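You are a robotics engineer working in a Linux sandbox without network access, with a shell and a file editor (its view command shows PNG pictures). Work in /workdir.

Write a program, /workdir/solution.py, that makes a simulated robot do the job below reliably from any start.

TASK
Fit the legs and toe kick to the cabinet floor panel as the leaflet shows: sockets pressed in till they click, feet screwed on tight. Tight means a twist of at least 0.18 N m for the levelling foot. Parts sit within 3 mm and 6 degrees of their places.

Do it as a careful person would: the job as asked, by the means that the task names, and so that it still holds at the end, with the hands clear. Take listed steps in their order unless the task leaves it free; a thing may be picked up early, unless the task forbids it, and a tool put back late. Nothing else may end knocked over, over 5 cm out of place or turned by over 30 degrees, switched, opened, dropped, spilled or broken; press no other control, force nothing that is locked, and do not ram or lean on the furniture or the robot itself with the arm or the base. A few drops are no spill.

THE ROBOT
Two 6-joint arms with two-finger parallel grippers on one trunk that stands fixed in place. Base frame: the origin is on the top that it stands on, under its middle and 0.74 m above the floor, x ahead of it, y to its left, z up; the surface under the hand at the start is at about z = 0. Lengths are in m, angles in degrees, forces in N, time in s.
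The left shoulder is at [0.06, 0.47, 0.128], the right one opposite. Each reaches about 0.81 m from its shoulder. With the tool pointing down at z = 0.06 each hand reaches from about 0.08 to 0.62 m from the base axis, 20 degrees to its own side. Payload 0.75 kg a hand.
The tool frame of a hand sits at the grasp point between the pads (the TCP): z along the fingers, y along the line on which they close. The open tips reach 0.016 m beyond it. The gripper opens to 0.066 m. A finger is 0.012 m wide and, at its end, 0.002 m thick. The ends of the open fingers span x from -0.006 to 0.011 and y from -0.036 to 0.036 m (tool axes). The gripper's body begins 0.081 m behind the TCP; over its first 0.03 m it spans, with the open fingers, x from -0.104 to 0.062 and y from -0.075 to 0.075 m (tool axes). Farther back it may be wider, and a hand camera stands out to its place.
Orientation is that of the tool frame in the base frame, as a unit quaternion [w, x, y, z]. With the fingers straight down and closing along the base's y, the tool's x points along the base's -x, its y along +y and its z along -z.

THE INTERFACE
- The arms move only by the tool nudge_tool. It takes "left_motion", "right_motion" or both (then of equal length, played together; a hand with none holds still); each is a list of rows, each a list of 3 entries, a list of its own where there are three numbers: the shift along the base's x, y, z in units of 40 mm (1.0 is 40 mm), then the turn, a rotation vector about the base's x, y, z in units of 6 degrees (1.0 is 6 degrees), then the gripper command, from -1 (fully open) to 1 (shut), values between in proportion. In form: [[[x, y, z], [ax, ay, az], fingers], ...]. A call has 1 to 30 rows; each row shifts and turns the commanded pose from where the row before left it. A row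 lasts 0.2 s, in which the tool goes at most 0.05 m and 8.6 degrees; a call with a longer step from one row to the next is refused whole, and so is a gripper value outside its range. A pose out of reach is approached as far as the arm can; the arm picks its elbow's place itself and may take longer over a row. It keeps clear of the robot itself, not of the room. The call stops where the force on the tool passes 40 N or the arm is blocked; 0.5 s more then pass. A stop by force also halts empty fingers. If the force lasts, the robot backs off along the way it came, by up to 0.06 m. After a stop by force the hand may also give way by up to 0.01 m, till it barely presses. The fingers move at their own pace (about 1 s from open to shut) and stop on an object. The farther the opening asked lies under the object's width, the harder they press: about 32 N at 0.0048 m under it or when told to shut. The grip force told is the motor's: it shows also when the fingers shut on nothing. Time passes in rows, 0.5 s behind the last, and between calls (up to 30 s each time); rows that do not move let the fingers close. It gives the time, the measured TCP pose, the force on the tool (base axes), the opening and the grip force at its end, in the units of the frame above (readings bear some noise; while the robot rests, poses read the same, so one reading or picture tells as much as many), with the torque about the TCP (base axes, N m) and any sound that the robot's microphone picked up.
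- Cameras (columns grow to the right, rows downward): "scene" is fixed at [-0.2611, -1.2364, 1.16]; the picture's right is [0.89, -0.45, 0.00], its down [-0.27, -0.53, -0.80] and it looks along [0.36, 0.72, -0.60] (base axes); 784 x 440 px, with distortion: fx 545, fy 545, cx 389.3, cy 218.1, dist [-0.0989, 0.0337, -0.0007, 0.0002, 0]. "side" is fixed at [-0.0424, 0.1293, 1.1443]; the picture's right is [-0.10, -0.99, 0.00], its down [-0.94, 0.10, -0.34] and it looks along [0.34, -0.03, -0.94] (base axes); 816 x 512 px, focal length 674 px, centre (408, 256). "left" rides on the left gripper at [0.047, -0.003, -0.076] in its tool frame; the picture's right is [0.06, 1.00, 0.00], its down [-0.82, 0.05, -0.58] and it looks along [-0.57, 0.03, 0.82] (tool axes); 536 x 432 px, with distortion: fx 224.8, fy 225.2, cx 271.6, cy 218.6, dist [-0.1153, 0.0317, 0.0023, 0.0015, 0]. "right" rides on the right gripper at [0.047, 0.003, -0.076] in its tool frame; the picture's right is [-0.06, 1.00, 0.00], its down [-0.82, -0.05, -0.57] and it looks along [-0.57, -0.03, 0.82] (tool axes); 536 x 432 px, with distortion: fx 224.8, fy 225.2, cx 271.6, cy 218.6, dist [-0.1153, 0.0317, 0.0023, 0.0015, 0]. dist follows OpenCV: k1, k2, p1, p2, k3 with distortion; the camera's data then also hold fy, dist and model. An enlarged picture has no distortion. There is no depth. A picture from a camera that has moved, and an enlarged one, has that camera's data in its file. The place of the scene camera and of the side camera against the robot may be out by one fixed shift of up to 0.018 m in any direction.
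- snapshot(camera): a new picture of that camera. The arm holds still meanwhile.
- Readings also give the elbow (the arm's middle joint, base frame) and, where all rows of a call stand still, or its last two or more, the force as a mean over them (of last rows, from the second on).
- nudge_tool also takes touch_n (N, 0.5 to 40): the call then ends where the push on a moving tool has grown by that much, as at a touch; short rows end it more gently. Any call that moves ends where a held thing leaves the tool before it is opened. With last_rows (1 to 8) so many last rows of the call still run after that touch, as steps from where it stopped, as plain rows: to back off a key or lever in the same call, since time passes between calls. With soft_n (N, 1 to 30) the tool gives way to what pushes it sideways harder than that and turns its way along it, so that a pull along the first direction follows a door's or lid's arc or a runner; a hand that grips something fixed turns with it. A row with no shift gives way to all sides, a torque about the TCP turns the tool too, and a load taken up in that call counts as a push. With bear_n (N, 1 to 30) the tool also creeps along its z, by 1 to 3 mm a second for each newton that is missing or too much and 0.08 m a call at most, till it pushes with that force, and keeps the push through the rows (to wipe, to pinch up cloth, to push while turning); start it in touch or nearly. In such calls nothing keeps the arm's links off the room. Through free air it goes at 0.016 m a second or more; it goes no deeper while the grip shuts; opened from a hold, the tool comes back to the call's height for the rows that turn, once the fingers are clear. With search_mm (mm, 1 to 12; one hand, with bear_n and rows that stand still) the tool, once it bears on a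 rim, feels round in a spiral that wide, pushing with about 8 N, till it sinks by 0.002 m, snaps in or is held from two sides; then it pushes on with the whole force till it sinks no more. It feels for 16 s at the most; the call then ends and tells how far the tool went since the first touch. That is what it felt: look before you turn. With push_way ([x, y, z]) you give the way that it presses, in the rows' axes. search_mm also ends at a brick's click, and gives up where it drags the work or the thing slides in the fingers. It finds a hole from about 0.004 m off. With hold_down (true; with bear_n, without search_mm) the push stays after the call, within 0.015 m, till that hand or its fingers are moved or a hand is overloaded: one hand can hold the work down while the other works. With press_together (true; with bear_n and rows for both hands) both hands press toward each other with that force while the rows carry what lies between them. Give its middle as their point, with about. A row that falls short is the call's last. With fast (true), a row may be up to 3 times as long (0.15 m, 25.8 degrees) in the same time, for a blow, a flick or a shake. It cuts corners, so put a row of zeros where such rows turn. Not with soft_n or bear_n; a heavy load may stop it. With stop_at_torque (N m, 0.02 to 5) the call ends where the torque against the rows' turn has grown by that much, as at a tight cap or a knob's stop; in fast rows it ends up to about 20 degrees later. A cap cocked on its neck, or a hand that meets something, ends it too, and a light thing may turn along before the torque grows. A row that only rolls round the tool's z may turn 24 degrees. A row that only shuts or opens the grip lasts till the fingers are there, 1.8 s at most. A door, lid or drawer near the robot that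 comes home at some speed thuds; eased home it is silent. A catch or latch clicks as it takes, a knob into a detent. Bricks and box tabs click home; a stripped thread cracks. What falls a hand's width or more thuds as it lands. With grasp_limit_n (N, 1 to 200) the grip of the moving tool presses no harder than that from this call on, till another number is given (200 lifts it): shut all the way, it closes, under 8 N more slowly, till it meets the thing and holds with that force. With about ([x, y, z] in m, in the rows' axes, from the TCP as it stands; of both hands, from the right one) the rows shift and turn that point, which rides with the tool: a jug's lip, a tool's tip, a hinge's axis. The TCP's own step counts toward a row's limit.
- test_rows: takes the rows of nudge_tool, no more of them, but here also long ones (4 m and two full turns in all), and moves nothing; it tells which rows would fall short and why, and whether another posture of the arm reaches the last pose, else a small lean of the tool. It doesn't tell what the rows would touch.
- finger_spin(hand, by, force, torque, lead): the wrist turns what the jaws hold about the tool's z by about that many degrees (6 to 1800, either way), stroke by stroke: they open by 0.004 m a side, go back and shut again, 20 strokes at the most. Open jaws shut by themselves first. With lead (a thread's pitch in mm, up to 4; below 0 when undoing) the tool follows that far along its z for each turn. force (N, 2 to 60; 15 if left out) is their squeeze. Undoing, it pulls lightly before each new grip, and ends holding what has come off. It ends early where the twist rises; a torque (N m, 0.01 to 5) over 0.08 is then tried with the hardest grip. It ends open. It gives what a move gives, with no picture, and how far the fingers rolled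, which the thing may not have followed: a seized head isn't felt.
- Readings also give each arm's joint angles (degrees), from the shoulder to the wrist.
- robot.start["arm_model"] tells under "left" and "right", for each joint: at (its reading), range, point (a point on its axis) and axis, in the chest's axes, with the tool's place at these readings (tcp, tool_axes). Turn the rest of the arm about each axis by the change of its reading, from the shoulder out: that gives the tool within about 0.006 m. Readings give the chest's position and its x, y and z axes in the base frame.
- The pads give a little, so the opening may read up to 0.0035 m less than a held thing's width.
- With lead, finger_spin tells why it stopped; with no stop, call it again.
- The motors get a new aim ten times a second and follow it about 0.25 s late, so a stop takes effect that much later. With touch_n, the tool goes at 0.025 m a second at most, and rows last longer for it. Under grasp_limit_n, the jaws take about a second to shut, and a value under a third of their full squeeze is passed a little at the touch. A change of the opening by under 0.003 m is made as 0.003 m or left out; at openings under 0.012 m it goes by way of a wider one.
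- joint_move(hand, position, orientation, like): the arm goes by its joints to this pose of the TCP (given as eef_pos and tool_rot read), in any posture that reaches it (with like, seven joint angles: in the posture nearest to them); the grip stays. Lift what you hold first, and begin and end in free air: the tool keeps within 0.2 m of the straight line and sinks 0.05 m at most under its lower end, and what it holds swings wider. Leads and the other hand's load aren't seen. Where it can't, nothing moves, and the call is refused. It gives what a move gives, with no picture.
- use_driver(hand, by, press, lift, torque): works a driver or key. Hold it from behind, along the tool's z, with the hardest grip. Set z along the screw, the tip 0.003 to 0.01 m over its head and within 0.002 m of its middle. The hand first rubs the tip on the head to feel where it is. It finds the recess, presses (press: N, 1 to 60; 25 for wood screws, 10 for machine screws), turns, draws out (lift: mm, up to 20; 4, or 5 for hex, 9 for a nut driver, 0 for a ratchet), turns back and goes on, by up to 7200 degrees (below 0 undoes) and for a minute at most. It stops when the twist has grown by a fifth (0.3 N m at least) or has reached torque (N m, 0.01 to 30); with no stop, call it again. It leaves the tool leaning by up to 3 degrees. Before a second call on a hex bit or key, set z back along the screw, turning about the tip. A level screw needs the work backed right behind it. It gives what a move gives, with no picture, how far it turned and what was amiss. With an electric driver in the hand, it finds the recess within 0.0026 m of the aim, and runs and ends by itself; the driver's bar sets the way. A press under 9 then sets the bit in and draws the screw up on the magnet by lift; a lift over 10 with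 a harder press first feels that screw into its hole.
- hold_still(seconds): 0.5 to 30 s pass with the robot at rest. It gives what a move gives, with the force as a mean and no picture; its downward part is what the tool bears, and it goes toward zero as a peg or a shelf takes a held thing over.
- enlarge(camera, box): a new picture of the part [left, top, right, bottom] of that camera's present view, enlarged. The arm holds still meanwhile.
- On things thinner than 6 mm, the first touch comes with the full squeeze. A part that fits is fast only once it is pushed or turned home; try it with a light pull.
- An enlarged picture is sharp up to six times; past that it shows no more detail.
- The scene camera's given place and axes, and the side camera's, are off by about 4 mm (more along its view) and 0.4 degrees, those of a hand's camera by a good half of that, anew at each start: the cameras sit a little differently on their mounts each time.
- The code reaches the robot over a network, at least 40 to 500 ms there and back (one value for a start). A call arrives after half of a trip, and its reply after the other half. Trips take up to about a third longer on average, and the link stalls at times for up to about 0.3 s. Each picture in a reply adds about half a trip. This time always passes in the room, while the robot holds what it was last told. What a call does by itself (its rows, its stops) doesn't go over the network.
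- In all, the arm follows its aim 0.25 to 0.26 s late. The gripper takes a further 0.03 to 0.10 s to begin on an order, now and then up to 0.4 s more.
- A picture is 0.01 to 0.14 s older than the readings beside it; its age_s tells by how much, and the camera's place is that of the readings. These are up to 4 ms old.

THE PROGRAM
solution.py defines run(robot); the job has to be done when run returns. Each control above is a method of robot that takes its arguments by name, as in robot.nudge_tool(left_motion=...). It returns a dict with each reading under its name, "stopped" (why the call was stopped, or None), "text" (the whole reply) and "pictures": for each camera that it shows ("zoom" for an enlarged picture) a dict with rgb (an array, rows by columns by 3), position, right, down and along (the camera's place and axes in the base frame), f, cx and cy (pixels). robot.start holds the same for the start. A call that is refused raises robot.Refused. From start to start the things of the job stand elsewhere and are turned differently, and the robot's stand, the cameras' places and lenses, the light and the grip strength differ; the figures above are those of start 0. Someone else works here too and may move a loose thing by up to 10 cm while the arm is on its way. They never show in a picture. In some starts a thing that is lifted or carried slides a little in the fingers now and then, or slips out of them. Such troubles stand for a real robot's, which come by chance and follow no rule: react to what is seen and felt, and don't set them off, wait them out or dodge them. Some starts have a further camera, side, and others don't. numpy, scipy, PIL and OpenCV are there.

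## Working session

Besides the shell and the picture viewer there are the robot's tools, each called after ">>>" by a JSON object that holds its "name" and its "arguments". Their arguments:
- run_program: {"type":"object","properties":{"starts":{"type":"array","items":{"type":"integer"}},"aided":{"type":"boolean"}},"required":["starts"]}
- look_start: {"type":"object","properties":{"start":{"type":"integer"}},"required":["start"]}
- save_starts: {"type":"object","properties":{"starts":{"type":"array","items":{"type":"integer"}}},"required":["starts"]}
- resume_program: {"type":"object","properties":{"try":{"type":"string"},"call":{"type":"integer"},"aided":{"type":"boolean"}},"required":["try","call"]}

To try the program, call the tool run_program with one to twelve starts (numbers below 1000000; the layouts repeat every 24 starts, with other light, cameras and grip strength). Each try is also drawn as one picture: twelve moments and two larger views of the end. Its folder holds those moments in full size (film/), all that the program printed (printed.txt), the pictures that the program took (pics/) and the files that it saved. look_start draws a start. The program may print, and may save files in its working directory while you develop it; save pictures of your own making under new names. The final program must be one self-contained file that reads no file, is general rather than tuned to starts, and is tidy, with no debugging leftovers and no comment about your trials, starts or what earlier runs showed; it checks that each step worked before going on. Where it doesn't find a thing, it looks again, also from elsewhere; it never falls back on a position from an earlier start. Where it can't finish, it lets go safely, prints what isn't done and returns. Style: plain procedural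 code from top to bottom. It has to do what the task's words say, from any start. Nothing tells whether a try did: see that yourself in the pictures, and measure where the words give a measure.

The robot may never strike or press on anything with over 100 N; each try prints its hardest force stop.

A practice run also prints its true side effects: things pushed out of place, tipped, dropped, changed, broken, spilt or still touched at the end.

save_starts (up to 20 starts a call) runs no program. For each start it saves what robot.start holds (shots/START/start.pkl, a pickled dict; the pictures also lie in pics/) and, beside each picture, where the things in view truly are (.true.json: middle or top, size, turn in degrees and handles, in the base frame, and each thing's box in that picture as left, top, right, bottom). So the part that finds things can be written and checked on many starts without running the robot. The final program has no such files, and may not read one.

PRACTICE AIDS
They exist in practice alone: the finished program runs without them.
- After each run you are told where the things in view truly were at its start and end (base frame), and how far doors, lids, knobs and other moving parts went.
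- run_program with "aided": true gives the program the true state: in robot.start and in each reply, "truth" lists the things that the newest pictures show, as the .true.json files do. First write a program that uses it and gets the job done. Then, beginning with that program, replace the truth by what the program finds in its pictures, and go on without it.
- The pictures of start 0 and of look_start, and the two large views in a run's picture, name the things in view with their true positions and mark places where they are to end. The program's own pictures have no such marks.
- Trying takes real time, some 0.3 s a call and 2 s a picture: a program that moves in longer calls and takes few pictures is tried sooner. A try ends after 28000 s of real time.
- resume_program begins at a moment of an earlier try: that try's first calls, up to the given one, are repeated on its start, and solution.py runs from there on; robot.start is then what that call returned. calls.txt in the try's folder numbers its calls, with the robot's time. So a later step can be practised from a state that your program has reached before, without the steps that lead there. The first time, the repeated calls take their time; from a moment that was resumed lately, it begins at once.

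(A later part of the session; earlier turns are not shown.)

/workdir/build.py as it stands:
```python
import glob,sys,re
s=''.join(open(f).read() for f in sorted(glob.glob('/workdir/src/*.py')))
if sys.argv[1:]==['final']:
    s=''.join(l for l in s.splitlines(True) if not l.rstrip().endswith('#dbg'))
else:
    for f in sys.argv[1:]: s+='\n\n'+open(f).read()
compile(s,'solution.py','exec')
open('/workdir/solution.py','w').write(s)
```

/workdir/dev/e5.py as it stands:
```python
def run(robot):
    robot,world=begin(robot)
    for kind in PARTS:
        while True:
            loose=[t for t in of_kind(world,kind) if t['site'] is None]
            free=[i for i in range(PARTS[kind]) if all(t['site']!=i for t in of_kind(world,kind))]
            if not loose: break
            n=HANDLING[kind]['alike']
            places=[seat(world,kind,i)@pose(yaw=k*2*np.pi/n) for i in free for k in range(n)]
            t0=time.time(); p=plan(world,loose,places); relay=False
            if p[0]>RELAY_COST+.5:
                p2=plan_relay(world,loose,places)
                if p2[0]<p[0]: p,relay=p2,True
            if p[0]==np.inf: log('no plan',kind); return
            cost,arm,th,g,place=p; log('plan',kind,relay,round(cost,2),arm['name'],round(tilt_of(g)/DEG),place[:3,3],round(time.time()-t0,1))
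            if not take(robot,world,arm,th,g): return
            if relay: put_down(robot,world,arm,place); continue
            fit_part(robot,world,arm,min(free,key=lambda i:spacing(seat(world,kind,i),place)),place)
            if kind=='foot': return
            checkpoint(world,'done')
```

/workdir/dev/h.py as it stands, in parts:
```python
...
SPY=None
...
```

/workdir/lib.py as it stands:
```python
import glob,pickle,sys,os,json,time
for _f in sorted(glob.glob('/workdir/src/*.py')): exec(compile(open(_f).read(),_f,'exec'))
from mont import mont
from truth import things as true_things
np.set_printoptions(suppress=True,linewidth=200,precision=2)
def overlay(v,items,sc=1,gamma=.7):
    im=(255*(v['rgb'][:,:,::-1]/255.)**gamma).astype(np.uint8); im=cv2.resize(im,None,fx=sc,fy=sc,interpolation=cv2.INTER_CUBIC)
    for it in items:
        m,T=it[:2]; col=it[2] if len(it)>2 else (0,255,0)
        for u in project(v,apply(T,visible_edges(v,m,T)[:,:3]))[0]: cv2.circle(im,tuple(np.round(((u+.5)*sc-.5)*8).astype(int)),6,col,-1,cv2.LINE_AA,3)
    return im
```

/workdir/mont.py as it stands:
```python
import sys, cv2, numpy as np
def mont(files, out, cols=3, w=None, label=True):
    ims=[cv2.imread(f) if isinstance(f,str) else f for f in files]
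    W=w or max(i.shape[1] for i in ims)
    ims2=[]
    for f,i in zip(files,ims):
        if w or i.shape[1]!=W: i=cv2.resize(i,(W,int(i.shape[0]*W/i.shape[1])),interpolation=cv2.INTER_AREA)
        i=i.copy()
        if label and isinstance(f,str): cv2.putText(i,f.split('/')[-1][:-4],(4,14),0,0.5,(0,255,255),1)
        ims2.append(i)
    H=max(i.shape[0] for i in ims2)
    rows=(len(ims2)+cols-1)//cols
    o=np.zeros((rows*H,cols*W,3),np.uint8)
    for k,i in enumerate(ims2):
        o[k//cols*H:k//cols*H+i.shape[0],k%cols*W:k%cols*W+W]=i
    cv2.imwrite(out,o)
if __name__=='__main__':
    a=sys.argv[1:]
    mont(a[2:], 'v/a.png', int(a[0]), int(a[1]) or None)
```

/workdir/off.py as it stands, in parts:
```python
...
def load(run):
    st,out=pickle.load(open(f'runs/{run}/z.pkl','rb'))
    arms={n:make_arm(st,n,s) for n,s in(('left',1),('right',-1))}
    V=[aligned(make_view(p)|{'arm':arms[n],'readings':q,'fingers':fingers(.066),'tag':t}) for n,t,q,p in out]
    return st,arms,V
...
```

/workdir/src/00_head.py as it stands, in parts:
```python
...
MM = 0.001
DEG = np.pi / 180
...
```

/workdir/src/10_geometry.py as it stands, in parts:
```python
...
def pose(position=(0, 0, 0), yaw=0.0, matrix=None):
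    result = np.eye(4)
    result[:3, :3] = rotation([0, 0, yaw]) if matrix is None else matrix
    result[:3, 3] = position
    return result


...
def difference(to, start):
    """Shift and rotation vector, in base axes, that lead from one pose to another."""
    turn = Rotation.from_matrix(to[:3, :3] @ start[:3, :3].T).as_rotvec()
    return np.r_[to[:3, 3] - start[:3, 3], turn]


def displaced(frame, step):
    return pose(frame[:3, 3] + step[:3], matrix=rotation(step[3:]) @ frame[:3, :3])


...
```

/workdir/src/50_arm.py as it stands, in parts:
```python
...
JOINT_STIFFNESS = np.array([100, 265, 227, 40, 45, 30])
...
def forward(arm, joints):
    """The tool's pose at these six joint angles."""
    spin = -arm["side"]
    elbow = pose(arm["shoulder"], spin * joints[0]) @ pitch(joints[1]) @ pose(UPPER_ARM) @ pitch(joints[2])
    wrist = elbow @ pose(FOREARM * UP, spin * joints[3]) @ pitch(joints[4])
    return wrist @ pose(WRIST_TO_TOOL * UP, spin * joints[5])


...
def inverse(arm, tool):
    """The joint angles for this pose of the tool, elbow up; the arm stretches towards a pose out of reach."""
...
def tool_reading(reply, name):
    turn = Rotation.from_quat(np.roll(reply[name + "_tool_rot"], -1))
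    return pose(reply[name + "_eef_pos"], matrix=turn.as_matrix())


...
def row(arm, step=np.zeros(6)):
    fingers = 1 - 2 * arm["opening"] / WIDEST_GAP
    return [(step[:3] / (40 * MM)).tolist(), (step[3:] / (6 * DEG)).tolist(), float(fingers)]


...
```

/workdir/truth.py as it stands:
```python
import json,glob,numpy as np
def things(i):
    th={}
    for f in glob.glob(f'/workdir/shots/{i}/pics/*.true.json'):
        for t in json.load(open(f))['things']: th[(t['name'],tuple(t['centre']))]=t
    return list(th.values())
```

```bash
cd /workdir && cut -c1-300 runs/020*/log.txt | sed 's/  */ /g'
```

```text
[425 697] down [-0.41 -0.74 18.62 0.08 0.16 0.46] [5.2 2.9 2.2] [-0.06 -0.04 0.09] [ 0.3 0.55 0.03 -0.09 0.07 0.2 ] 3.0 51.4
[426 698] down [-1.46 -0.96 15.25 -0.19 0.12 -0.06] [3.3 3.4 3.2] [-0.02 0.13 0.13] [ 0.23 0.55 0.11 -0.06 -0.07 0.07] 3.7 51.4
[427 700] down [-0.74 -0.36 10.98 0.05 0.06 -0.02] [2.5 3.8 3.3] [-0.11 -0.01 -0.08] [-0.3 0.55 0.06 0.01 0.06 -0.2 ] 3.6 51.4
[428 701] down [ 0.04 -0.24 9.19 0.37 -0.08 -0.02] [4.9 7.7 8.6] [-0.31 0.16 -0.09] [-0.2 0.55 -0.05 -0.09 0.07 -0.11] 3.5 51.4
[429 702] down [ 0.11 -0.2 9.29 0.33 -0.16 -0.08] [-4.2 -5.2 5.1] [-0.06 0.19 0.1 ] [ 0.3 0.55 -0.38 -0.09 0.07 0.19] 3.6 51.4
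[429 702] checkpoint on
[430 704] turn [ -0.3 -0.16 9.24 0.21 -0.47 -12.02] [-4.8 -7.8 2.8] [0.04 0.05 0.13] [ 0.07 0.53 -0.37 0.34 -0.01 -0.01] 15.8 51.4
[431 706] turn [ -0.44 0.14 9.02 0.28 -0.75 -23.95] [-1.6 -4.4 6.4] [-0.08 0.2 0.14] [-0.09 0.49 -0.34 0.61 -0.01 -0.11] 27.9 51.4
[432 707] turn [ -0.56 0.21 8.95 0.34 -0.85 -35.78] [ -7.3 -10. 1.6] [0.13 0.06 0.18] [-0.15 0.37 -0.15 0.73 -0.21 -0.01] 39.8 51.4
[433 709] turn [ -0.52 0.38 8.9 0.44 -0.96 -47.63] [ -7.6 -10.2 2.6] [0.09 0.14 0.17] [-0.19 0.22 0.1 0.81 -0.43 0.09] 51.7 51.4
[434 711] turn [ -0.39 0.47 8.76 0.36 -1.1 -59.68] [ -8.1 -10.2 2.1] [0.12 0.05 0.14] [-0.24 -0.12 0.63 0.93 -0.94 -0.01] 63.8 51.4
[435 713] turn [ -0.34 0.82 8.69 0.54 -1.19 -71.87] [-3.9 -6.2 3.9] [0.07 0.14 0.16] [-0.26 -0.25 0.86 0.93 -1.1 -0.21] 76.0 51.4
[436 714] turn [ -0.48 0.69 8.6 0.71 -1.3 -83.67] [-3.7 -5.3 4.6] [0.1 0.12 0.14] [-0.26 -0.27 0.87 0.93 -1.17 -0.01] 87.8 51.4
[437 716] turn [ -0.63 0.82 8.51 0.95 -1.41 -95.44] [-5.9 -7.8 3.1] [-0.07 0. 0.15] [-0.28 -0.28 0.86 0.92 -1.17 0.19] 99.6 51.4
[438 718] turn [ -0.65 1.06 8.41 0.79 -1.51 -107.28] [-6.3 -8. 3.4] [-0.04 -0.05 0.13] [-0.26 -0.68 1.53 0.83 -1.8 0.39] 111.4 51.4
[439 720] turn [ -0.76 1.22 8.31 1.02 -1.57 -119.6 ] [-5.8 -8.6 2.9] [-0.03 -0.04 0.15] [-0.24 -0.69 1.53 0.73 -1.8 0.09] 123.7 51.4
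[442 728] regrip [-1.51 1.13 -5.61 -1.04 0.18 0.21] [ 8.7 10.8 0.4] [0.05 0.03 0. ] [-0.27 -0.55 -0.38 0.09 0.07 -0.2 ] 3.9 48.1
[443 730] turn [ -1.37 1.37 -5.84 -0.81 -0.02 -11.29] [11.4 12.4 2.4] [-0.03 0.13 0.14] [-0.26 -0.51 -0.49 0.09 0.24 0.3 ] 15.4 48.1
[444 731] turn [ -1.37 1.64 -5.87 -0.57 -0.19 -23.08] [7.1 8.4 0.6] [-0.07 0.16 0.15] [-0.28 -0.48 -0.55 0.09 0.36 0.5 ] 27.2 48.1
[445 733] turn [ -1.54 2.06 -3.88 -0.51 -0.62 -35.17] [-2.7 -3.2 -2.8] [ 0.21 -0.24 0.17] [-0.46 -0.47 -0.18 0.39 -0.02 0.2 ] 39.5 48.1
[446 735] turn [ -1.58 2.4 -3.56 -0.31 -0.98 -47.34] [-1.1 -1.5 -4.3] [ 0.43 -0.18 0.16] [-0.57 -0.48 -0.12 0.59 -0.05 -0.1 ] 51.8 48.1
[447 736] turn [ -2. 2.9 -3.17 -0.06 -1.32 -59.37] [ 1.8 1.4 -3.6] [ 0.39 -0.1 0.13] [-0.72 -0.44 -0.11 0.77 -0.06 -0.3 ] 64.0 48.1
[448 738] turn [ -1.95 2.88 1.14 0.11 -1.47 -71.11] [-7.9 -8.2 -5.2] [ 0.47 -0.15 0.16] [-0.72 -0.46 0.75 0.77 -0.99 0. ] 75.7 48.1
[449 740] turn [ -1.57 2.97 1.25 0.45 -1.72 -83.08] [-2.6 -4.7 -3. ] [ 0.36 -0.13 0.19] [-0.74 -0.47 0.77 0.86 -0.96 0. ] 87.7 48.1
[450 742] turn [ -1.3 2.82 1.55 0.68 -2. -95.26] [-6.9 -8.9 -5.7] [ 0.59 -0.38 0.2 ] [-0.75 -0.55 0.98 0.96 -1.17 -0.2 ] 99.9 48.1
[451 744] turn [ -0.54 2.65 2.17 0.77 -2.34 -107.19] [-7.2 -8.8 -5.7] [ 0.57 -0.33 0.17] [-0.72 -0.86 1.61 1.07 -1.73 -0.1 ] 111.8 48.1
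[452 745] turn [ 0.05 2.99 2.19 0.84 -2.65 -119.32] [4. 4.2 3.1] [-0.14 -0.04 0.12] [-0.7 -1.28 2.34 1.08 -2.3 -0.2 ] 123.9 48.1
[455 753] regrip [-2.03 2.3 -6.35 -0.67 0.4 0.21] [11. 13.4 1.1] [-0.02 0.03 -0.04] [-0.3 -0.55 -0.34 0.05 -0.07 -0.2 ] 3.8 48.8
[456 755] turn [ -1.87 2.44 -6.15 -0.5 0.27 -11.29] [5.2 6.3 0.2] [ 0.11 -0.05 0.13] [-0.29 -0.54 -0.31 0.06 -0.05 0.3 ] 15.3 48.8
[457 757] turn [ -2.03 2.77 -6.06 -0.49 -0.23 -23.04] [ 7.5 8.6 -0.5] [0.25 0.01 0.14] [-0.51 -0.49 -0.39 0.45 0.05 0.3 ] 27.3 48.8
[458 758] turn [ -2.89 2.85 -3.74 -0.52 -0.37 -35.03] [-4.5 -5. -5.3] [ 0.42 -0.16 0.18] [-0.63 -0.5 0.07 0.54 -0.59 0.2 ] 39.4 48.8
[459 760] turn [ -2.96 3.48 -2.87 -0.24 -0.65 -47.03] [-3.6 -3. -4.8] [ 0.44 -0.08 0.15] [-0.72 -0.46 0.17 0.65 -0.61 0.1 ] 51.5 48.8
[460 762] turn [ -2.53 4.16 -1.38 0.09 -1.03 -59.31] [5.7 7.4 1.1] [0.14 0.1 0.16] [-0.82 -0.47 0.47 0.84 -0.76 -0.3 ] 63.9 48.8
[461 764] turn [ -2.61 4.3 -0.57 0.29 -1.15 -70.9 ] [-2.9 -3.2 -4.4] [ 0.43 -0.2 0.14] [-0.83 -0.49 0.65 0.84 -0.96 0.1 ] 75.5 48.8
[462 766] turn [ -2.4 4.58 -0.52 0.59 -1.32 -82.98] [ 1.7 2. -1.6] [ 0.4 -0.11 0.21] [-0.85 -0.52 0.71 0.87 -0.95 0. ] 87.6 48.8
[463 767] turn [ -2.1 4.57 1.78 0.67 -1.58 -95.17] [-0.5 -0.4 -0.1] [ 0.22 -0.01 0.17] [-0.87 -0.7 1.46 0.97 -1.7 -0.2 ] 99.8 48.8
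[464 769] turn [ -1.1 3.82 1.81 0.73 -1.9 -107.16] [-6.8 -9.3 -6.5] [ 0.59 -0.31 0.17] [-0.78 -0.93 1.86 1.06 -2.09 -0.1 ] 111.7 48.8
[465 771] turn [ -0.34 3.14 1.99 0.94 -2.11 -119.07] [-7.2 -8.7 -5.8] [ 0.53 -0.37 0.15] [-0.67 -1. 2.01 1.07 -2.25 0.1 ] 123.5 48.8
[468 779] regrip [-3.2 1.92 -6.84 -0.85 0.55 0.59] [-3.6 -2.4 0.4] [ 0.23 -0.2 -0.06] [-0.3 -0.53 -0.38 -0.03 0.07 -0.2 ] 3.5 49.2
[469 781] turn [ -3.12 2.27 -6.62 -0.63 0.35 -10.9 ] [ 5. 5.8 -0.3] [ 0.07 -0.05 0.16] [-0.31 -0.46 -0.45 -0.04 0.21 0.3 ] 15.0 49.2
[470 782] turn [ -3.39 2.77 -5.81 -0.64 -0.14 -22.83] [-3.4 -4.4 0.2] [ 0.38 -0.06 0.17] [-0.54 -0.44 -0.34 0.35 0.12 0.1 ] 27.2 49.2
[471 784] turn [ -3.32 3.32 -5.52 -0.43 -0.51 -34.79] [ 4.2 5.8 -0.6] [0.2 0.12 0.12] [-0.66 -0.42 -0.33 0.54 0.21 0. ] 39.3 49.2
[472 786] turn [ -3.44 3.43 -5.1 -0.32 -0.87 -46.65] [-3.4 -3.4 -6. ] [ 0.39 -0.29 0.17] [-0.78 -0.42 -0.24 0.77 0.1 0. ] 51.3 49.2
[473 787] turn [ -3.07 3.65 -2.42 -0.04 -1.13 -58.93] [-0.1 0.3 -3. ] [0.28 0.02 0.15] [-0.81 -0.4 0.23 0.86 -0.34 -0.3 ] 63.6 49.2
[474 789] turn [ -2.65 3.8 -2.1 0.27 -1.37 -70.81] [-4.8 -4.4 -4.6] [ 0.58 -0.26 0.19] [-0.82 -0.41 0.31 0.96 -0.35 -0.2 ] 75.5 49.2
[475 791] turn [ -2.05 4.12 -0.18 0.67 -1.83 -82.68] [-2.9 -2.6 -4.2] [ 0.48 -0.25 0.17] [-0.93 -0.41 0.66 1.25 -0.6 -0.2 ] 87.5 49.2
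[476 793] turn [ -1.59 3.74 0.76 0.41 -2.17 -94.82] [-7.5 -8.5 -6.5] [ 0.57 -0.36 0.17] [-0.92 -0.94 1.75 1.36 -1.7 -0.3 ] 99.6 49.2
[477 795] turn [ -0.88 3.2 1.08 0.38 -2.69 -106.72] [-7.4 -9.3 -4.9] [ 0.51 -0.35 0.2 ] [-0.91 -1.32 2.45 1.56 -2.41 -0.2 ] 111.5 49.2
[478 796] turn [ 0.1 2.22 1.01 0.43 -2.92 -118.93] [-7.2 -9.7 -6.3] [ 0.56 -0.33 0.17] [-0.71 -1.55 2.83 1.46 -2.81 -0.2 ] 123.5 49.2
[481 805] regrip [-3.03 1.83 -6.89 -0.72 0.43 0.48] [ 8.7 10.7 0.2] [-0.08 0.21 -0.05] [-0.3 -0.43 -0.38 -0.06 0.07 -0.2 ] 3.6 48.8
[482 807] turn [ -3.05 1.65 -6.53 -0.67 0.26 -10.59] [-1.3 -0.9 0.4] [ 0.18 -0.07 0.16] [-0.33 -0.39 -0.37 0.03 0.01 0.7 ] 14.7 48.8
[483 808] turn [ -3.24 2.37 -5.83 -0.58 -0.19 -22.86] [6.3 8. 0.4] [-0.04 0.04 0.18] [-0.53 -0.37 -0.28 0.33 -0. 0.2 ] 27.2 48.8
[484 810] turn [ -3.16 2.6 -5.53 -0.46 -0.61 -34.8 ] [ 6.9 7.7 -0.1] [-0.02 0.07 0.17] [-0.66 -0.36 -0.25 0.61 0.01 0.1 ] 39.3 48.8
[485 812] turn [ -3.14 2.79 -4.41 -0.3 -0.95 -46.48] [-1.9 -2.3 -4.4] [ 0.3 -0.27 0.14] [-0.77 -0.35 -0.05 0.81 -0.19 0.3 ] 51.1 48.8
[486 814] turn [ -3.06 3.05 -0.81 -0.09 -1.22 -58.93] [-0.8 -0.1 -2.1] [0.28 0.04 0.14] [-0.83 -0.35 0.64 0.93 -0.9 -0.2 ] 63.6 48.8
[487 816] turn [ -2.59 3.13 1.59 0.21 -1.57 -70.78] [-1.3 -1. -0.6] [ 0.29 -0.05 0.18] [-0.88 -0.33 1.06 1.11 -1.29 -0.1 ] 75.5 48.8
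[488 818] turn [ -2.02 2.93 1.7 0.55 -1.83 -82.78] [-6.7 -8.8 -3.7] [ 0.44 -0.18 0.13] [-0.86 -0.33 1.08 1.22 -1.28 -0.1 ] 87.5 48.8
[489 819] turn [ -1.24 2.38 1.55 0.35 -2.28 -95. ] [-3.4 -5.8 -2. ] [ 0.37 -0.18 0.19] [-0.85 -0.85 1.93 1.42 -2.11 -0.3 ] 99.7 48.8
[490 821] turn [ -0.55 2.16 1.49 0.5 -2.57 -107.16] [2.1 1.3 0. ] [ 0.2 -0.08 0.18] [-0.79 -1.1 2.35 1.44 -2.47 -0.4 ] 111.8 48.8
[491 823] turn [ -0.13 1.22 1.6 0.31 -2.72 -118.98] [-4.2 -5.8 -3.4] [ 0.32 -0.44 0.17] [-0.59 -1.41 2.89 1.24 -3.11 0. ] 123.4 48.8
[494 831] regrip [-3.04 1.75 -6.93 -0.99 0.55 1.01] [7.9 9.3 0.8] [-0.11 0.2 -0.06] [-0.3 -0.55 0.1 -0.05 -0.07 -0.2 ] 3.1 49.6
[495 832] more [-2.93 1.89 -6.96 -0.86 0.43 0.42] [11.3 13.9 1.3] [-0.1 0.18 0.14] [-0.3 -0.42 -0.12 -0.05 0.2 0.2 ] 3.7 49.6
[496 833] more [-3.26 1.46 -6.62 -0.91 0.47 -0.59] [-3.4 -2.4 -0.2] [ 0.21 -0.15 0.13] [-0.3 -0.37 -0.15 -0.05 0.09 0.2 ] 4.7 49.6
[497 834] more [-3.06 1.67 -6.74 -0.83 0.4 -1.69] [5.9 8.1 0.1] [-0.04 0.16 0.17] [-0.3 -0.35 -0.21 -0.05 0.22 0.1 ] 5.8 49.6
[498 836] more [-3.21 1.51 -6.64 -0.86 0.43 -2.59] [-0.9 -1.1 0.2] [ 0.16 -0.08 0.15] [-0.3 -0.35 -0.19 -0.05 0.14 0.2 ] 6.7 49.6
[502 839] [-0.69 0.43 -6.44 -0.51 0.62 -2.88] ([0.391, -0.082, 0.112], -38.0, 0, [0.094, 0.13])
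```

```bash
cd /workdir && cat > dev/e8.py <<'E'
_nudge=nudge
CMD={}; REC=[]
def nudge(robot,arm,rows,**o):
    before=arm['readings'].copy()
    r=_nudge(robot,arm,rows,**o); n=arm['name']
    if r['stopped']: CMD[n]=tool_reading(r,n)
    elif n in CMD:
        for a,b,_ in rows: CMD[n]=displaced(CMD[n],np.r_[np.array(a)*40*MM,np.array(b)*6*DEG])
    if n in CMD:
        nom=arm|{'shoulder':arm['given_shoulder']}
        q=arm['readings']; T=forward(nom,q)
        J=np.array([difference(forward(nom,q+1e-4*u),T) for u in np.eye(6)])/1e-4
        w=np.r_[r.get(n+'_mean force',r[n+'_ft_force']),r[n+'_ft_torque']]
        REC.append((SPY.n,n,q,inverse(nom,CMD[n])-q,arm['play'].copy(),J@w,len(rows),before,r['stopped']))
        pickle.dump(REC,open('rec.pkl','wb'))
    return r
_run=run
def run(robot):
    global begin
    robot,world=begin(robot)
    for arm in world['arms']:
        for k in range(3):
            r=nudge(robot,arm,[row(arm,np.array([0,0,.01,0,0,0]))],touch_n=.5)
            if r['stopped']: break
    begin=lambda r:(robot,world)
    _run(robot)
E
echo "018_start12 340" > resume.txt; python build.py dev/h.py dev/e5.py dev/e8.py
```

```text
(no output)
```

>>> {"name": "resume_program", "arguments": {"try": "018_start12", "call": 340, "aided": true}}

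```text
start 12: the program ran to its end; ended at 702 s after 91 calls; force stops 0; side effects: pl foot1 is still touched; picture: runs/021_start12/film.png
truly, at the start (base frame, m): cabinet floor panel middle [0.378, 0.046, 0.009], turned -89.0 degrees; square leg middle [0.119, -0.212, 0.044], turned -106.0 degrees; square leg middle [0.437, -0.233, 0.044], turned -72.0 degrees; square leg middle [0.18, -0.051, 0.044], turned 76.0 degrees; square leg middle [0.397, -0.179, 0.044], turned 0.0 degrees; toe kick clip middle [0.121, 0.148, 0.015], turned 148.0 degrees; toe kick clip middle [0.533, 0.318, 0.015], turned -27.0 degrees; toe kick board middle [0.38, 0.47, 0.056], turned 0.0 degrees; leg socket middle [0.054, 0.254, 0.018], turned -173.0 degrees; levelling foot middle [0.378, -0.378, 0.018], turned 25.0 degrees; leg socket middle [0.231, 0.279, 0.018], turned -86.0 degrees; levelling foot middle [0.204, -0.317, 0.018], turned -162.0 degrees; leg socket middle [0.373, 0.361, 0.018], turned 110.0 degrees; levelling foot middle [0.284, -0.195, 0.018], turned -101.0 degrees; leg socket middle [0.324, 0.577, 0.018], turned 115.0 degrees; levelling foot middle [0.579, -0.357, 0.018], turned -176.0 degrees
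truly, at the end (base frame, m): cabinet floor panel middle [0.377, 0.044, 0.009], turned -88.0 degrees; square leg middle [0.283, -0.084, 0.068], turned -88.0 degrees; square leg middle [0.385, 0.169, 0.068], turned -88.0 degrees; square leg middle [0.275, 0.166, 0.068], turned 92.0 degrees; square leg middle [0.392, -0.081, 0.068], turned 2.0 degrees; toe kick clip middle [0.397, 0.17, 0.059], turned -88.0 degrees; toe kick clip middle [0.405, -0.08, 0.059], turned -88.0 degrees; toe kick board middle [0.435, 0.047, 0.064], turned -88.0 degrees; leg socket middle [0.283, -0.084, 0.027], turned -178.0 degrees; levelling foot middle [0.378, -0.378, 0.018], turned 25.0 degrees; leg socket middle [0.275, 0.166, 0.027], turned -88.0 degrees; levelling foot middle [0.392, -0.082, 0.135], turned -159.0 degrees; leg socket middle [0.385, 0.169, 0.027], turned 92.0 degrees; levelling foot middle [0.284, -0.195, 0.018], turned -101.0 degrees; leg socket middle [0.393, -0.081, 0.027], turned 92.0 degrees; levelling foot middle [0.579, -0.357, 0.018], turned -176.0 degrees
```

```bash
cd /workdir && grep call runs/021*/log.txt | cut -c1-250; python - <<'E'
from lib import *
R=pickle.load(open(glob.glob('runs/021*/rec.pkl')[0],'rb'))
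np.set_printoptions(precision=1,formatter={'float':lambda x:f'{x:4.1f}'})
for n,a,q,c,p,t,k,b,s in R[:70]: print(n,a[0],k,c/DEG,p/DEG,-t/JOINT_STIFFNESS/DEG,'S' if s else '')
E
```

```text
[341 554]   call nudge_tool {'touch_n': 0.5} | stopped in row 1 (left hand): the force on the tool changed by as much as was asked; the commanded pose now lies on the row's line, as far along as the tool got
[342 555]   call nudge_tool {'touch_n': 0.5} | stopped in row 1 (right hand): the force on the tool changed by as much as was asked; the commanded pose now lies on the row's line, as far along as the tool got
341 l 1 [ 0.0  0.0 -0.0 -0.0  0.0 -0.0] [ 0.0  0.0  0.0  0.0  0.0  0.0] [ 0.0  0.1  0.6 -0.1  1.6  0.0] S
342 r 1 [ 0.0  0.0 -0.0 -0.0  0.0  0.1] [ 0.0  0.0  0.0  0.0  0.0  0.0] [-0.0  0.1  0.6 -0.2  1.2 -0.1] S
343 l 30 [ 0.2 -1.6  3.6 -0.9 -3.8  0.2] [-0.3  0.6  0.4  0.1 -0.1 -0.2] [-0.1  0.4  0.4 -0.3  0.5 -0.1] 
344 l 4 [ 0.2 -1.4  3.4 -0.9 -3.8  0.2] [-0.3  0.6  0.4  0.1 -0.1 -0.2] [-0.0  0.3  0.3 -0.1  0.2 -0.1] 
346 l 4 [ 0.4 -1.1  2.9 -1.1 -3.8  1.0] [ 0.3  0.6  0.4 -0.1 -0.1  0.2] [ 0.5  0.5  0.5  0.4  0.6  0.2] 
347 l 3 [ 0.5 -1.2  2.1 -1.1 -3.5  1.0] [ 0.3  0.6 -0.4 -0.1 -0.1  0.2] [ 0.2 -0.1 -0.5  0.3 -2.0  0.2] 
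348 l 1 [ 0.4 -1.2  2.2 -1.0 -3.6  0.8] [ 0.3  0.4 -0.4 -0.0  0.1  0.1] [ 0.1 -0.1 -0.6  0.2 -2.1  0.2] 
349 l 28 [ 0.7 -0.8  2.0 -1.3 -1.5  1.2] [ 0.3  0.6  0.4  0.1 -0.1  0.2] [ 0.0  0.4  0.3  0.0  0.3  0.2] 
351 l 2 [ 0.6 -1.9  1.3 -1.5 -1.2  1.0] [-0.3 -0.6  0.4  0.1 -0.1 -0.2] [-0.2  0.2  1.1 -0.1  4.4 -0.1] 
352 l 3 [ 0.9 -0.8  0.8 -1.6 -1.5  1.3] [ 0.3  0.6 -0.4 -0.1  0.1  0.2] [ 0.1 -0.4 -0.9 -0.0 -3.2  0.0] 
353 l 3 [ 0.5 -0.6  1.3 -1.5 -1.2  1.5] [-0.3  0.6  0.4  0.1 -0.1  0.2] [-0.2  0.3  0.3 -0.3  0.4  0.0] 
354 l 3 [ 0.5 -0.4  1.5 -1.5 -1.3  1.5] [-0.2  0.6  0.4  0.0 -0.1  0.2] [-0.1  0.6  0.5 -0.1  0.2  0.1] 
355 l 1 [ 0.7 -0.5  1.6 -1.4 -1.5  1.4] [-0.2  0.6  0.4  0.0 -0.0  0.2] [ 0.0  0.3 -0.0  0.1 -1.0  0.2] 
356 l 5 [ 0.8 -2.6  1.6 -1.5 -1.8  1.1] [-0.2 -0.6 -0.4  0.0  0.1  0.2] [ 0.0 -0.6 -0.3  0.2  0.2  0.2] 
358 l 23 [ 0.0 -1.0  1.6 -1.0 -0.6  0.6] [-0.3 -0.6  0.4  0.1 -0.1  0.2] [-0.1  0.1  0.6 -0.1  2.1  0.2] 
359 r 24 [-0.0  0.4 -1.3 -0.5  0.3  0.3] [ 0.3  0.6  0.4 -0.1 -0.1  0.2] [-0.2  0.3  0.5 -0.1  1.5  0.1] 
361 r 4 [-0.1  0.6 -1.5 -0.4  0.7  0.4] [-0.3  0.6  0.4 -0.1 -0.1 -0.2] [ 0.1  0.4  0.4 -0.0  0.4 -0.0] 
362 r 3 [-0.1  0.6 -1.8 -0.2  0.9  0.6] [-0.0  0.6  0.4  0.1  0.1  0.2] [-0.2  0.4  0.2 -0.0  0.1  0.3] 
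363 r 1 [-0.1  0.4 -1.8 -0.2  0.6  0.2] [-0.0  0.6  0.1  0.1  0.1  0.2] [-0.1  0.1 -0.3 -0.1 -1.6  0.2] 
364 r 24 [-0.6 -1.6 -0.1  0.7 -0.2  0.2] [-0.3 -0.6  0.4  0.1 -0.1  0.2] [-0.2  0.3  1.2 -0.3  5.3  0.2] 
366 r 8 [-0.8 -1.3 -0.7  0.9  0.1 -0.5] [-0.3 -0.6  0.4  0.1 -0.1 -0.2] [-0.1  0.2  1.1 -0.1  4.4 -0.2] 
368 r 2 [-0.7  0.4 -1.1  0.7  0.8 -0.6] [-0.3  0.6  0.4  0.1 -0.1 -0.2] [-0.3  0.3  0.3 -0.3  0.4 -0.2] 
369 r 3 [-0.1  0.2 -1.9  0.5  0.8 -0.5] [ 0.3  0.6 -0.4 -0.1  0.1 -0.2] [-0.1 -0.3 -1.0 -0.1 -3.7 -0.1] 
370 r 3 [-0.1 -0.8 -1.7  0.5  0.5 -0.1] [ 0.3 -0.6 -0.4 -0.1 -0.1  0.2] [ 0.1 -0.5 -0.7  0.1 -1.6  0.1] 
371 r 3 [-0.1  0.1 -1.0  0.4  0.4 -0.1] [ 0.3 -0.6 -0.1 -0.1 -0.1  0.2] [-0.0 -0.0 -0.4  0.1 -1.7  0.1] 
372 r 3 [-0.1  0.1 -0.5  0.5  0.3 -0.1] [ 0.3  0.5  0.4 -0.2 -0.1  0.2] [ 0.1  0.3  0.3 -0.0  0.1  0.0] 
373 r 3 [-0.1  0.2 -0.7  0.6  0.3 -0.0] [ 0.3  0.5  0.9 -0.1 -0.2  0.3] [ 0.0  0.4  0.3  0.0  0.3  0.2] 
374 r 3 [-0.1  0.1 -0.4  0.5  0.2  0.0] [ 0.3  0.6  0.6  0.0 -0.1  0.3] [ 0.1  0.3  0.3  0.1  0.1  0.1] 
375 r 3 [-0.1  0.1 -0.4  0.5  0.1  0.1] [ 0.3  0.6  0.8 -0.1 -0.2  0.4] [ 0.1  0.4  0.3 -0.1  0.2  0.1] 
376 r 3 [-0.1 -0.1 -0.1  0.5 -0.3  0.1] [ 0.3  0.7  0.8 -0.1 -0.3  0.4] [ 0.1  0.4  0.3 -0.1  0.3  0.0] 
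377 r 3 [-0.1 -0.1  0.0  0.5 -0.4  0.1] [ 0.3  0.5  1.1 -0.1 -0.6  0.5] [ 0.1  0.4  0.4 -0.0  0.3  0.0] 
378 r 3 [-0.2  0.1 -0.3  0.4 -0.1  0.2] [ 0.3  0.5  1.1 -0.1 -0.7  0.5] [ 0.0  0.4  0.4 -0.1  0.6  0.1] 
379 r 3 [-0.2 -0.3 -0.4  0.5  0.0 -0.3] [ 0.2  0.7  0.7 -0.2 -0.4  0.5] [ 0.0  0.3  0.5  0.1  1.5 -0.0] 
380 r 3 [-0.1 -0.7  0.2  0.4 -0.3 -0.3] [ 0.3  0.3  0.6 -0.1 -0.3  0.1] [ 0.0  0.2  0.7  0.0  2.2  0.0] 
381 r 3 [ 0.0 -0.8 -0.1  0.4  0.6 -0.3] [ 0.3 -0.0  1.1 -0.2 -0.6  0.1] [ 0.2  0.3  1.3  0.1  4.5  0.1] 
382 r 3 [-0.0 -0.4  0.0  0.7  0.2 -0.4] [ 0.4 -0.0  0.8 -0.2  0.3  0.1] [ 0.2  0.4  0.9  0.1  2.6 -0.0] 
383 r 3 [-0.0  0.3 -0.3  0.7  0.8 -0.4] [ 0.4  0.4  0.8  0.1 -0.0  0.0] [ 0.3  0.5  0.8  0.1  1.8 -0.1] 
384 r 3 [-0.1  0.6 -0.5  0.7  1.1 -0.4] [ 0.4  1.1  0.5  0.1  0.6  0.1] [ 0.2  0.5  0.4  0.0  0.6 -0.2] 
385 r 3 [-0.1  0.7 -0.4  0.7  0.4 -0.4] [ 0.3  1.5  0.2  0.1  0.9  0.0] [ 0.2  0.7  0.4 -0.1 -0.4 -0.1] 
386 r 3 [-0.2  1.3 -0.0  0.7 -0.3 -0.4] [ 0.3  1.6  0.3  0.1  0.3  0.0] [ 0.1  1.3  0.5 -0.2 -1.5  0.2] 
387 r 3 [-0.2  1.8  0.0  0.6  0.5 -0.4] [ 0.2  2.2  0.6  0.1 -0.4  0.0] [ 0.1  1.8  1.1 -0.3  0.0  0.1] 
388 r 3 [-0.1  2.0  0.0  0.5  0.4 -0.4] [ 0.2  2.7  0.6  0.0  0.4  0.0] [ 0.2  1.7  0.7 -0.1 -1.4  0.2] 
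389 r 4 [-0.4 -0.8 -0.8  0.6  0.3 -0.5] [ 0.3  3.0  0.6 -0.1  0.2  0.0] [-0.1  0.2  0.7 -0.2  2.0 -0.1] 
390 r 1 [-0.4 -0.8 -0.8  0.6  0.1 -0.5] [ 0.0  0.0  0.0 -0.0  0.1  0.0] [-0.0 -0.1  0.2 -0.1  0.9 -0.1] 
391 r 5 [-0.3 -1.3 -1.4  0.5  0.2 -0.1] [ 0.0 -0.6 -0.4 -0.0  0.1  0.2] [-0.1 -0.5 -0.3 -0.0  0.2 -0.0] 
393 r 20 [-0.2 -0.2 -0.2  0.0 -0.0 -0.0] [-0.3 -0.6  0.4 -0.1  0.1 -0.2] [-0.1  0.0  0.7 -0.2  2.1 -0.1] 
394 l 12 [ 0.3  0.7  0.8 -1.2 -1.0  1.0] [-0.3  0.6  0.4  0.1 -0.1 -0.2] [-0.1  0.2  0.3 -0.2  0.2 -0.0] 
396 l 4 [ 0.8  1.0  0.9 -1.6 -1.3  1.6] [ 0.3  0.6  0.4  0.1 -0.1 -0.2] [-0.2  0.2  0.3 -0.3  0.1 -0.2] 
397 l 1 [ 0.6  1.0  0.7 -1.3 -1.0  1.2] [ 0.3  0.6  0.4 -0.1 -0.1  0.2] [ 0.1  0.4  0.5  0.1  0.3 -0.3] 
398 l 24 [ 0.4 -4.9  8.5 -1.6 -5.8 -0.6] [ 0.3  0.6 -0.4  0.1  0.1 -0.2] [-0.4 -0.9 -1.3 -0.1 -5.1 -0.3] 
400 l 10 [ 0.5 -1.9  2.8 -1.4 -2.2  0.2] [ 0.3  0.6  0.4 -0.1 -0.1 -0.2] [-0.1  0.0  0.1 -0.3  0.3 -0.2] 
402 l 2 [ 0.9 -1.7  1.5 -1.7 -2.0  1.3] [ 0.3  0.6 -0.4 -0.1  0.1  0.2] [-0.2 -0.8 -1.5  0.1 -5.6  0.2] 
403 l 3 [ 0.7 -2.1  2.4 -1.4 -2.1  1.0] [ 0.3  0.6 -0.4 -0.1  0.1  0.2] [-0.1 -0.7 -1.1  0.1 -3.9  0.3] 
404 l 3 [ 0.7 -2.3  2.7 -1.4 -2.4  0.7] [ 0.1  0.1  0.4  0.1  0.1 -0.2] [-0.0 -0.7 -1.2  0.3 -4.0  0.1] 
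405 l 3 [ 0.7 -2.8  3.1 -1.3 -2.5  0.8] [ 0.1 -0.1  0.4  0.1 -0.1 -0.2] [ 0.2 -0.4 -0.4  0.1 -0.8  0.2] 
406 l 3 [ 0.7 -2.9  3.4 -1.2 -2.7  0.7] [ 0.1 -0.6  0.8  0.3 -0.2 -0.2] [ 0.2  0.1  0.5  0.4  2.7  0.1] 
407 l 3 [ 0.6 -3.0  3.0 -1.0 -2.5  0.6] [ 0.1 -0.8  1.1  0.4 -0.4 -0.3] [ 0.3 -0.0  0.7  0.4  3.6  0.3] 
408 l 3 [ 0.7 -3.0  3.3 -1.0 -2.9  0.4] [ 0.1 -0.8  0.7  0.5 -0.2 -0.4] [ 0.4  0.2  0.8  0.4  3.6  0.3] 
409 l 3 [ 0.7 -2.9  3.0 -0.9 -2.5  0.3] [ 0.1 -0.8  1.0  0.5 -0.5 -0.6] [ 0.4  0.1  0.7  0.4  3.8 -0.0] 
410 l 3 [ 0.4 -2.7  2.5 -1.1 -2.0  0.7] [ 0.1 -0.7  0.7  0.6 -0.2 -0.7] [ 0.2  0.3  1.2  0.3  5.2  0.0] 
411 l 3 [ 0.3 -2.0  2.9 -1.3 -2.7  0.7] [-0.2 -0.5  0.3  0.4  0.2 -0.4] [-0.1  0.9  1.3 -0.1  3.4  0.3] 
412 l 3 [ 0.3 -0.8  2.2 -1.5 -1.6  0.8] [-0.3  0.2  0.7  0.3 -0.5 -0.4] [-0.2  0.1 -0.4 -0.1 -2.0  0.3] 
413 l 3 [ 0.1 -0.4  2.9 -1.3 -2.3  0.6] [-0.3  1.4 -0.1  0.0  0.7 -0.3] [ 0.1  1.7  1.4 -0.1  1.6  0.1] 
414 l 3 [ 0.0 -0.2  2.8 -1.5 -1.8  0.6] [-0.4  1.9  0.6  0.2  0.0 -0.5] [-0.4  1.4  1.0 -0.3  0.4  0.1] 
415 l 3 [-0.1  0.4  2.9 -1.5 -1.7  0.6] [-0.5  2.1  0.5 -0.0  0.5 -0.5] [-0.5  1.5  0.7 -0.5 -1.1  0.0] 
416 l 3 [-0.1  0.6  3.5 -1.8 -2.3  0.7] [-0.7  2.7  0.5 -0.0  0.6 -0.5] [-0.5  1.8  0.7 -0.4 -2.1 -0.1] 
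417 l 4 [ 0.6 -2.1  2.3 -1.3 -2.6  0.8] [-0.7  2.9  1.0 -0.3  0.0 -0.4] [-0.1 -0.6 -0.9  0.1 -2.8  0.3] 
418 l 1 [ 0.6 -2.1  2.5 -1.4 -2.3  0.8] [-0.0  0.1  0.2  0.2 -0.3 -0.3] [ 0.0 -0.1 -0.1  0.1 -0.3 -0.1] 
419 l 5 [ 0.6 -2.0  3.1 -1.6 -2.4  0.7] [-0.0  0.6 -0.4 -0.1  0.1  0.2] [-0.2 -0.5 -1.2  0.2 -5.2  0.3] 
421 l 19 [-0.2 -0.8  1.3 -1.1 -0.6  0.4] [-0.3 -0.6  0.4 -0.1  0.1  0.2] [-0.1  0.0  0.7 -0.1  2.0  0.2] 
```

```bash
cd /workdir && cat > an6.py <<'E'
from lib import *
R=pickle.load(open(glob.glob('runs/021*/rec.pkl')[0],'rb'))
w=pickle.load(open('runs/018_start12/ck340.pkl','rb'))
np.set_printoptions(precision=1,formatter={'float':lambda x:f'{x:4.1f}'})
U6=np.array([MM]*3+[DEG]*3)
for arm in w['arms']:
    print(arm['name'],arm['offsets']/DEG)
    nom=arm|{'shoulder':arm['given_shoulder']}
    rec=[r for r in R if r[1]==arm['name']]
    C=[forward(nom,r[2]+r[3]) for r in rec]
    def res(x,h,full=False):
        off=arm['offsets']*h
        T0=displaced(forward(nom,rec[0][2]+off),x[:6])
        out=[]
        for r,c in zip(rec,C):
            T=pose(T0[:3,3]+c[:3,3]-C[0][:3,3],matrix=c[:3,:3]@C[0][:3,:3].T@T0[:3,:3])
            out.append(difference(T,forward(nom,r[2]+off+r[4]))/U6)
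        return np.array(out) if full else (np.array(out)/[3,3,3,1,1,1]).ravel()
    for h in (0,1,-1):
        s=least_squares(res,np.zeros(6),args=(h,),x_scale=.01,loss='soft_l1')
        o=res(s.x,h,True); print(h,s.x/U6,o.std(axis=0))
        if h==0:
            for r,x in zip(rec,o): print('   ',r[0],r[6],x,r[2]/DEG)
E
python an6.py | head -120
```

```text
left [-0.4 -0.0  0.0  0.8  1.7 -1.2]
0 [-0.0 -0.1 -5.6 -2.1  0.3 -0.3] [ 1.3  2.5  7.8  0.9  0.6  0.2]
    341 1 [-0.0 -0.1 -5.6 -2.1  0.3 -0.3] [43.4 18.9 88.3 -0.9 70.6 46.5]
    343 30 [-0.6 -0.5 -4.0  1.4 -1.0 -0.4] [19.3 30.2 69.3  0.2 81.4 -96.8]
    344 4 [-0.2 -0.9 -3.8  1.3 -1.1 -0.5] [19.3 32.4 74.6  0.2 73.9 -96.8]
    346 4 [ 2.1  0.9 -3.1  1.1 -1.2  0.1] [19.5 33.9 81.2 -0.7 63.3 -96.8]
    347 3 [ 1.3  0.6 -2.0  1.1 -1.0  0.0] [19.9 34.0 81.2 -0.9 62.9 -96.3]
    348 1 [ 1.9  1.1 -3.2  1.1 -1.1 -0.0] [20.0 34.0 81.1 -1.0 63.1 -96.1]
    349 28 [ 1.0  0.8 -1.3 -0.1  0.4  0.2] [61.2 44.2 56.1 -2.5 79.0 -26.0]
    351 2 [-1.7 -2.8  2.9 -0.3  0.1 -0.2] [60.7 44.1 59.0 -0.9 75.7 -26.8]
    352 3 [ 0.3 -2.3  1.4 -0.5  0.1  0.0] [61.0 44.1 57.7 -1.0 76.8 -26.8]
    353 3 [-0.9 -2.7  1.5 -0.3  0.2 -0.0] [60.8 44.1 58.0 -0.9 76.0 -26.6]
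    354 3 [-0.8 -1.6 -1.6 -0.0  0.4  0.1] [60.8 44.3 58.7 -0.9 74.9 -26.6]
    355 1 [-2.8 -3.5 -1.4 -0.3  0.4 -0.2] [60.6 44.3 58.6 -1.0 75.1 -26.5]
    356 5 [-3.2 -2.4  3.9 -0.8 -0.1 -0.4] [60.5 43.4 52.4 -0.9 82.8 -26.4]
    358 23 [-2.3  1.9 -9.7 -1.1  0.6 -0.0] [ 1.7 -11.0 89.9 -2.0 98.0  2.0]
    394 12 [ 0.8  0.8 -8.3 -1.1  0.0 -0.3] [-2.0 -11.2 120.9 -0.5 61.1 -1.0]
    396 4 [ 0.9  1.6 -9.9 -1.0  0.1 -0.0] [-2.0 -7.6 125.8 -0.2 52.1 -1.6]
    397 1 [ 0.7  1.5 -9.2 -1.3  0.3 -0.3] [-1.8 -7.6 125.9 -0.5 51.8 -1.2]
    398 24 [ 0.0  5.7  0.0 -0.5 -0.5  0.1] [46.5 39.7 27.5  5.8 106.6 -38.8]
    400 10 [ 1.8  2.3  5.8 -0.4 -0.3 -0.0] [46.3 41.0 47.3  4.6 83.6 -41.3]
    402 2 [ 0.8 -0.9  6.7 -0.4 -0.5  0.2] [46.3 42.6 45.2  4.3 84.8 -41.3]
    403 3 [-0.3  1.0  6.7 -0.4 -0.2  0.1] [47.0 43.5 43.2  3.8 85.4 -40.2]
    404 3 [ 0.6 -1.0  5.8 -0.6 -0.5  0.2] [47.0 43.7 42.8  3.8 86.3 -40.2]
    405 3 [-0.8 -0.5  6.7 -0.6 -0.3  0.2] [47.0 43.7 42.4  3.6 86.5 -40.2]
    406 3 [-0.5 -0.8  4.5 -0.5 -0.3  0.1] [47.0 43.8 43.4  3.6 85.5 -40.2]
    407 3 [ 0.4 -1.2  6.4 -0.6 -0.4  0.0] [47.0 43.8 44.4  3.6 84.8 -40.2]
    408 3 [-0.0 -1.4  2.7 -0.5 -0.4 -0.0] [47.0 43.8 44.7  3.6 84.4 -40.2]
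    409 3 [-0.1 -0.9  5.0 -0.4 -0.2  0.0] [47.0 43.8 45.4  3.6 83.7 -40.3]
    410 3 [ 2.1  1.4  4.2 -0.1 -0.2  0.6] [47.0 42.7 49.2  3.7 80.5 -40.5]
    411 3 [ 2.1 -0.0 -4.3  0.0 -0.2  0.3] [46.9 42.1 50.2  3.9 79.5 -40.6]
    412 3 [-0.7  1.3 -4.5  1.0  0.7  0.2] [46.8 42.3 49.8  3.9 80.3 -40.6]
    413 3 [ 0.3  0.1 -3.9 -0.1  0.0  0.1] [46.8 42.3 50.0  3.9 80.1 -40.6]
    414 3 [ 0.3  1.5  2.4  0.2 -0.0  0.2] [46.8 42.2 50.2  3.9 79.9 -40.6]
    415 3 [ 0.4  0.7 -1.5  0.1  0.1  0.3] [46.8 42.1 50.3  3.9 79.8 -40.6]
    416 3 [ 0.6  0.2 -0.8 -0.0 -0.4  0.3] [46.7 42.5 49.7  4.2 80.4 -40.7]
    417 4 [-1.5 -11.2 37.1 -3.6 -2.7 -0.4] [46.7 42.4 49.5  4.0 80.7 -40.4]
    418 1 [-0.9  0.7  3.0  0.1 -0.1  0.1] [46.7 42.4 49.3  4.1 80.4 -40.4]
    419 5 [-1.9  0.9  1.1  0.1  0.1 -0.2] [46.7 43.4 38.8  3.9 89.9 -39.3]
    421 19 [-0.5  2.7 -8.7 -1.2  0.2  0.1] [ 1.2 -10.3 90.4 -1.9 98.3  1.8]
1 [ 0.5 -0.1 -5.6 -4.4 -0.6 -0.4] [ 2.1  3.7  7.7  1.6  0.8  0.3]
-1 [-0.4  0.3 -5.6  0.1  1.3 -0.1] [ 1.6  2.6  7.8  0.6  0.7  0.2]
right [-0.1  0.2  0.2 -1.2  0.3 -0.8]
0 [-3.4 -1.7 -9.4 -0.9  0.5  0.0] [ 1.6  1.7  6.7  0.7  0.8  0.2]
    342 1 [-3.4 -1.7 -9.4 -0.9  0.5  0.0] [ 0.2 -10.8 89.8  1.5 99.3  0.9]
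    359 24 [ 3.3  1.1  0.8  0.6 -1.9 -0.2] [59.6 40.7 57.4  1.2 82.8 -31.7]
    361 4 [-1.1  4.1 -0.4  0.3 -1.7 -0.2] [59.0 42.5 60.9  1.2 75.7 -32.4]
    362 3 [ 1.3  3.9  0.8  0.4 -1.8 -0.2] [59.0 42.5 61.1  1.8 75.7 -32.4]
    363 1 [ 1.4  3.8  2.1  0.7 -1.9  0.2] [59.0 42.7 61.1  1.8 76.0 -32.0]
    364 24 [-2.4 -1.9  2.2  0.7 -0.1 -0.1] [50.2 35.5 45.7 -0.4 99.2 48.9]
    366 8 [-0.4 -0.6  3.0  0.9 -0.0 -0.1] [49.3 30.8 61.3  1.6 86.7 48.2]
    368 2 [-0.5 -0.7 -0.2  0.1  0.4  0.1] [49.2 30.9 62.4  1.9 85.1 47.0]
    369 3 [-0.1 -0.5  1.1  0.3  0.2 -0.0] [49.2 31.8 62.4  1.9 85.8 46.9]
    370 3 [-0.4 -0.5  0.3  0.3  0.2  0.0] [49.2 31.8 61.6  1.7 86.0 46.9]
    371 3 [-0.7 -1.7 -10.9 -0.8  1.0  0.0] [49.2 31.9 61.6  1.8 86.0 46.9]
    372 3 [-1.1 -0.7 -0.8  0.3  0.4 -0.0] [49.2 32.0 62.1  1.6 85.1 46.9]
    373 3 [ 0.6  1.1  2.0  0.7  0.1 -0.1] [49.2 32.1 63.0  1.6 84.8 46.9]
    374 3 [ 0.1 -0.4  0.8  0.4  0.0 -0.0] [49.2 32.3 63.7  1.8 83.5 46.9]
    375 3 [ 0.7  0.6  1.2  0.6 -0.0 -0.0] [49.2 32.5 64.6  1.7 82.8 46.9]
    376 3 [ 0.2  0.1  1.6  0.6 -0.1 -0.0] [49.2 32.7 64.7  1.7 82.4 46.9]
    377 3 [ 0.2  0.1  0.8  0.5  0.0 -0.0] [49.2 32.8 65.0  1.7 82.0 46.9]
    378 3 [ 0.9  0.4  2.4  0.5  0.1 -0.0] [49.2 32.8 65.7  1.7 81.3 46.9]
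    379 3 [ 0.3  0.8  5.4  0.8 -0.2  0.5] [49.2 32.9 67.7  1.8 79.4 46.9]
    380 3 [-0.6 -0.3  2.1  0.6 -0.2  0.1] [49.2 32.9 69.1  1.9 77.7 46.9]
    381 3 [-1.9 -0.7  3.0  0.0  0.5  0.1] [49.2 32.8 70.8  1.9 75.5 46.9]
    382 3 [ 0.3  1.2 -1.9  0.7  0.3 -0.1] [49.3 32.9 71.4  1.6 74.6 46.9]
    383 3 [-0.6 -0.8 -2.9 -0.2  0.7  0.0] [49.3 32.9 71.8  1.6 74.1 46.9]
    384 3 [ 0.6 -0.1 -0.4  0.2  0.3  0.0] [49.3 33.4 71.9  1.6 73.6 46.9]
    385 3 [ 1.4  1.3 -0.1  0.8 -0.2 -0.0] [49.3 33.9 71.9  1.6 73.2 46.9]
    386 3 [ 0.6 -0.1 -5.1  0.4  0.2 -0.0] [49.3 34.0 71.9  1.6 73.2 46.9]
    387 3 [-2.1 -2.9 -3.5 -0.6  0.9  0.0] [49.3 34.0 71.8  1.7 73.2 46.9]
    388 3 [ 0.5  0.4 -0.2  0.4  0.0  0.1] [49.3 34.1 71.7  1.8 73.3 46.9]
    389 4 [ 6.4  4.8 30.3  3.3 -2.3 -0.2] [49.2 34.1 71.7  1.8 73.2 46.9]
    390 1 [ 0.7  0.8  1.5  0.7 -0.1  0.0] [49.2 34.0 71.7  1.8 73.4 46.9]
    391 5 [ 0.1  0.2  2.5  0.7 -0.2  0.0] [49.2 32.1 66.2  1.9 80.9 46.9]
    393 20 [-0.8 -0.8 -8.4 -0.7  0.2  0.1] [-0.8 -10.5 89.3  2.7 100.2  0.3]
    422 17 [-0.2 -1.0 -11.0 -0.8 -0.5 -0.1] [45.8 -21.1 142.1  1.4 58.3  2.1]
    424 5 [ 0.8  0.3 -10.3 -0.6 -0.4 -0.2] [46.8 -15.5 145.4  0.9 49.6  2.8]
    425 3 [ 0.7  0.8 -9.6 -0.5 -0.5 -0.1] [46.7 -15.3 145.4  0.9 49.2  2.9]
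    426 1 [ 0.7  0.1 -10.3 -0.7 -0.4 -0.3] [46.7 -15.3 145.4  1.0 49.1  2.8]
    427 23 [-1.0 -3.4 -1.9 -0.3 -1.0  0.1] [49.2 34.7 44.4  1.2 100.8  3.6]
    429 6 [-0.9 -2.0  2.3  0.0 -1.0  0.3] [49.3 31.7 56.3  1.0 91.6  3.5]
    431 2 [-1.0 -1.0  2.1  0.0 -1.5  0.2] [49.3 31.6 57.5  1.0 90.3  2.5]
1 [-0.7 -1.7 -10.2 -1.0 -0.2  0.4] [ 1.7  1.8  7.0  0.8  1.1  0.3]
-1 [-6.1 -1.7 -8.7 -0.9  1.2 -0.4] [ 1.9  1.7  6.5  0.8  0.7  0.2]
```

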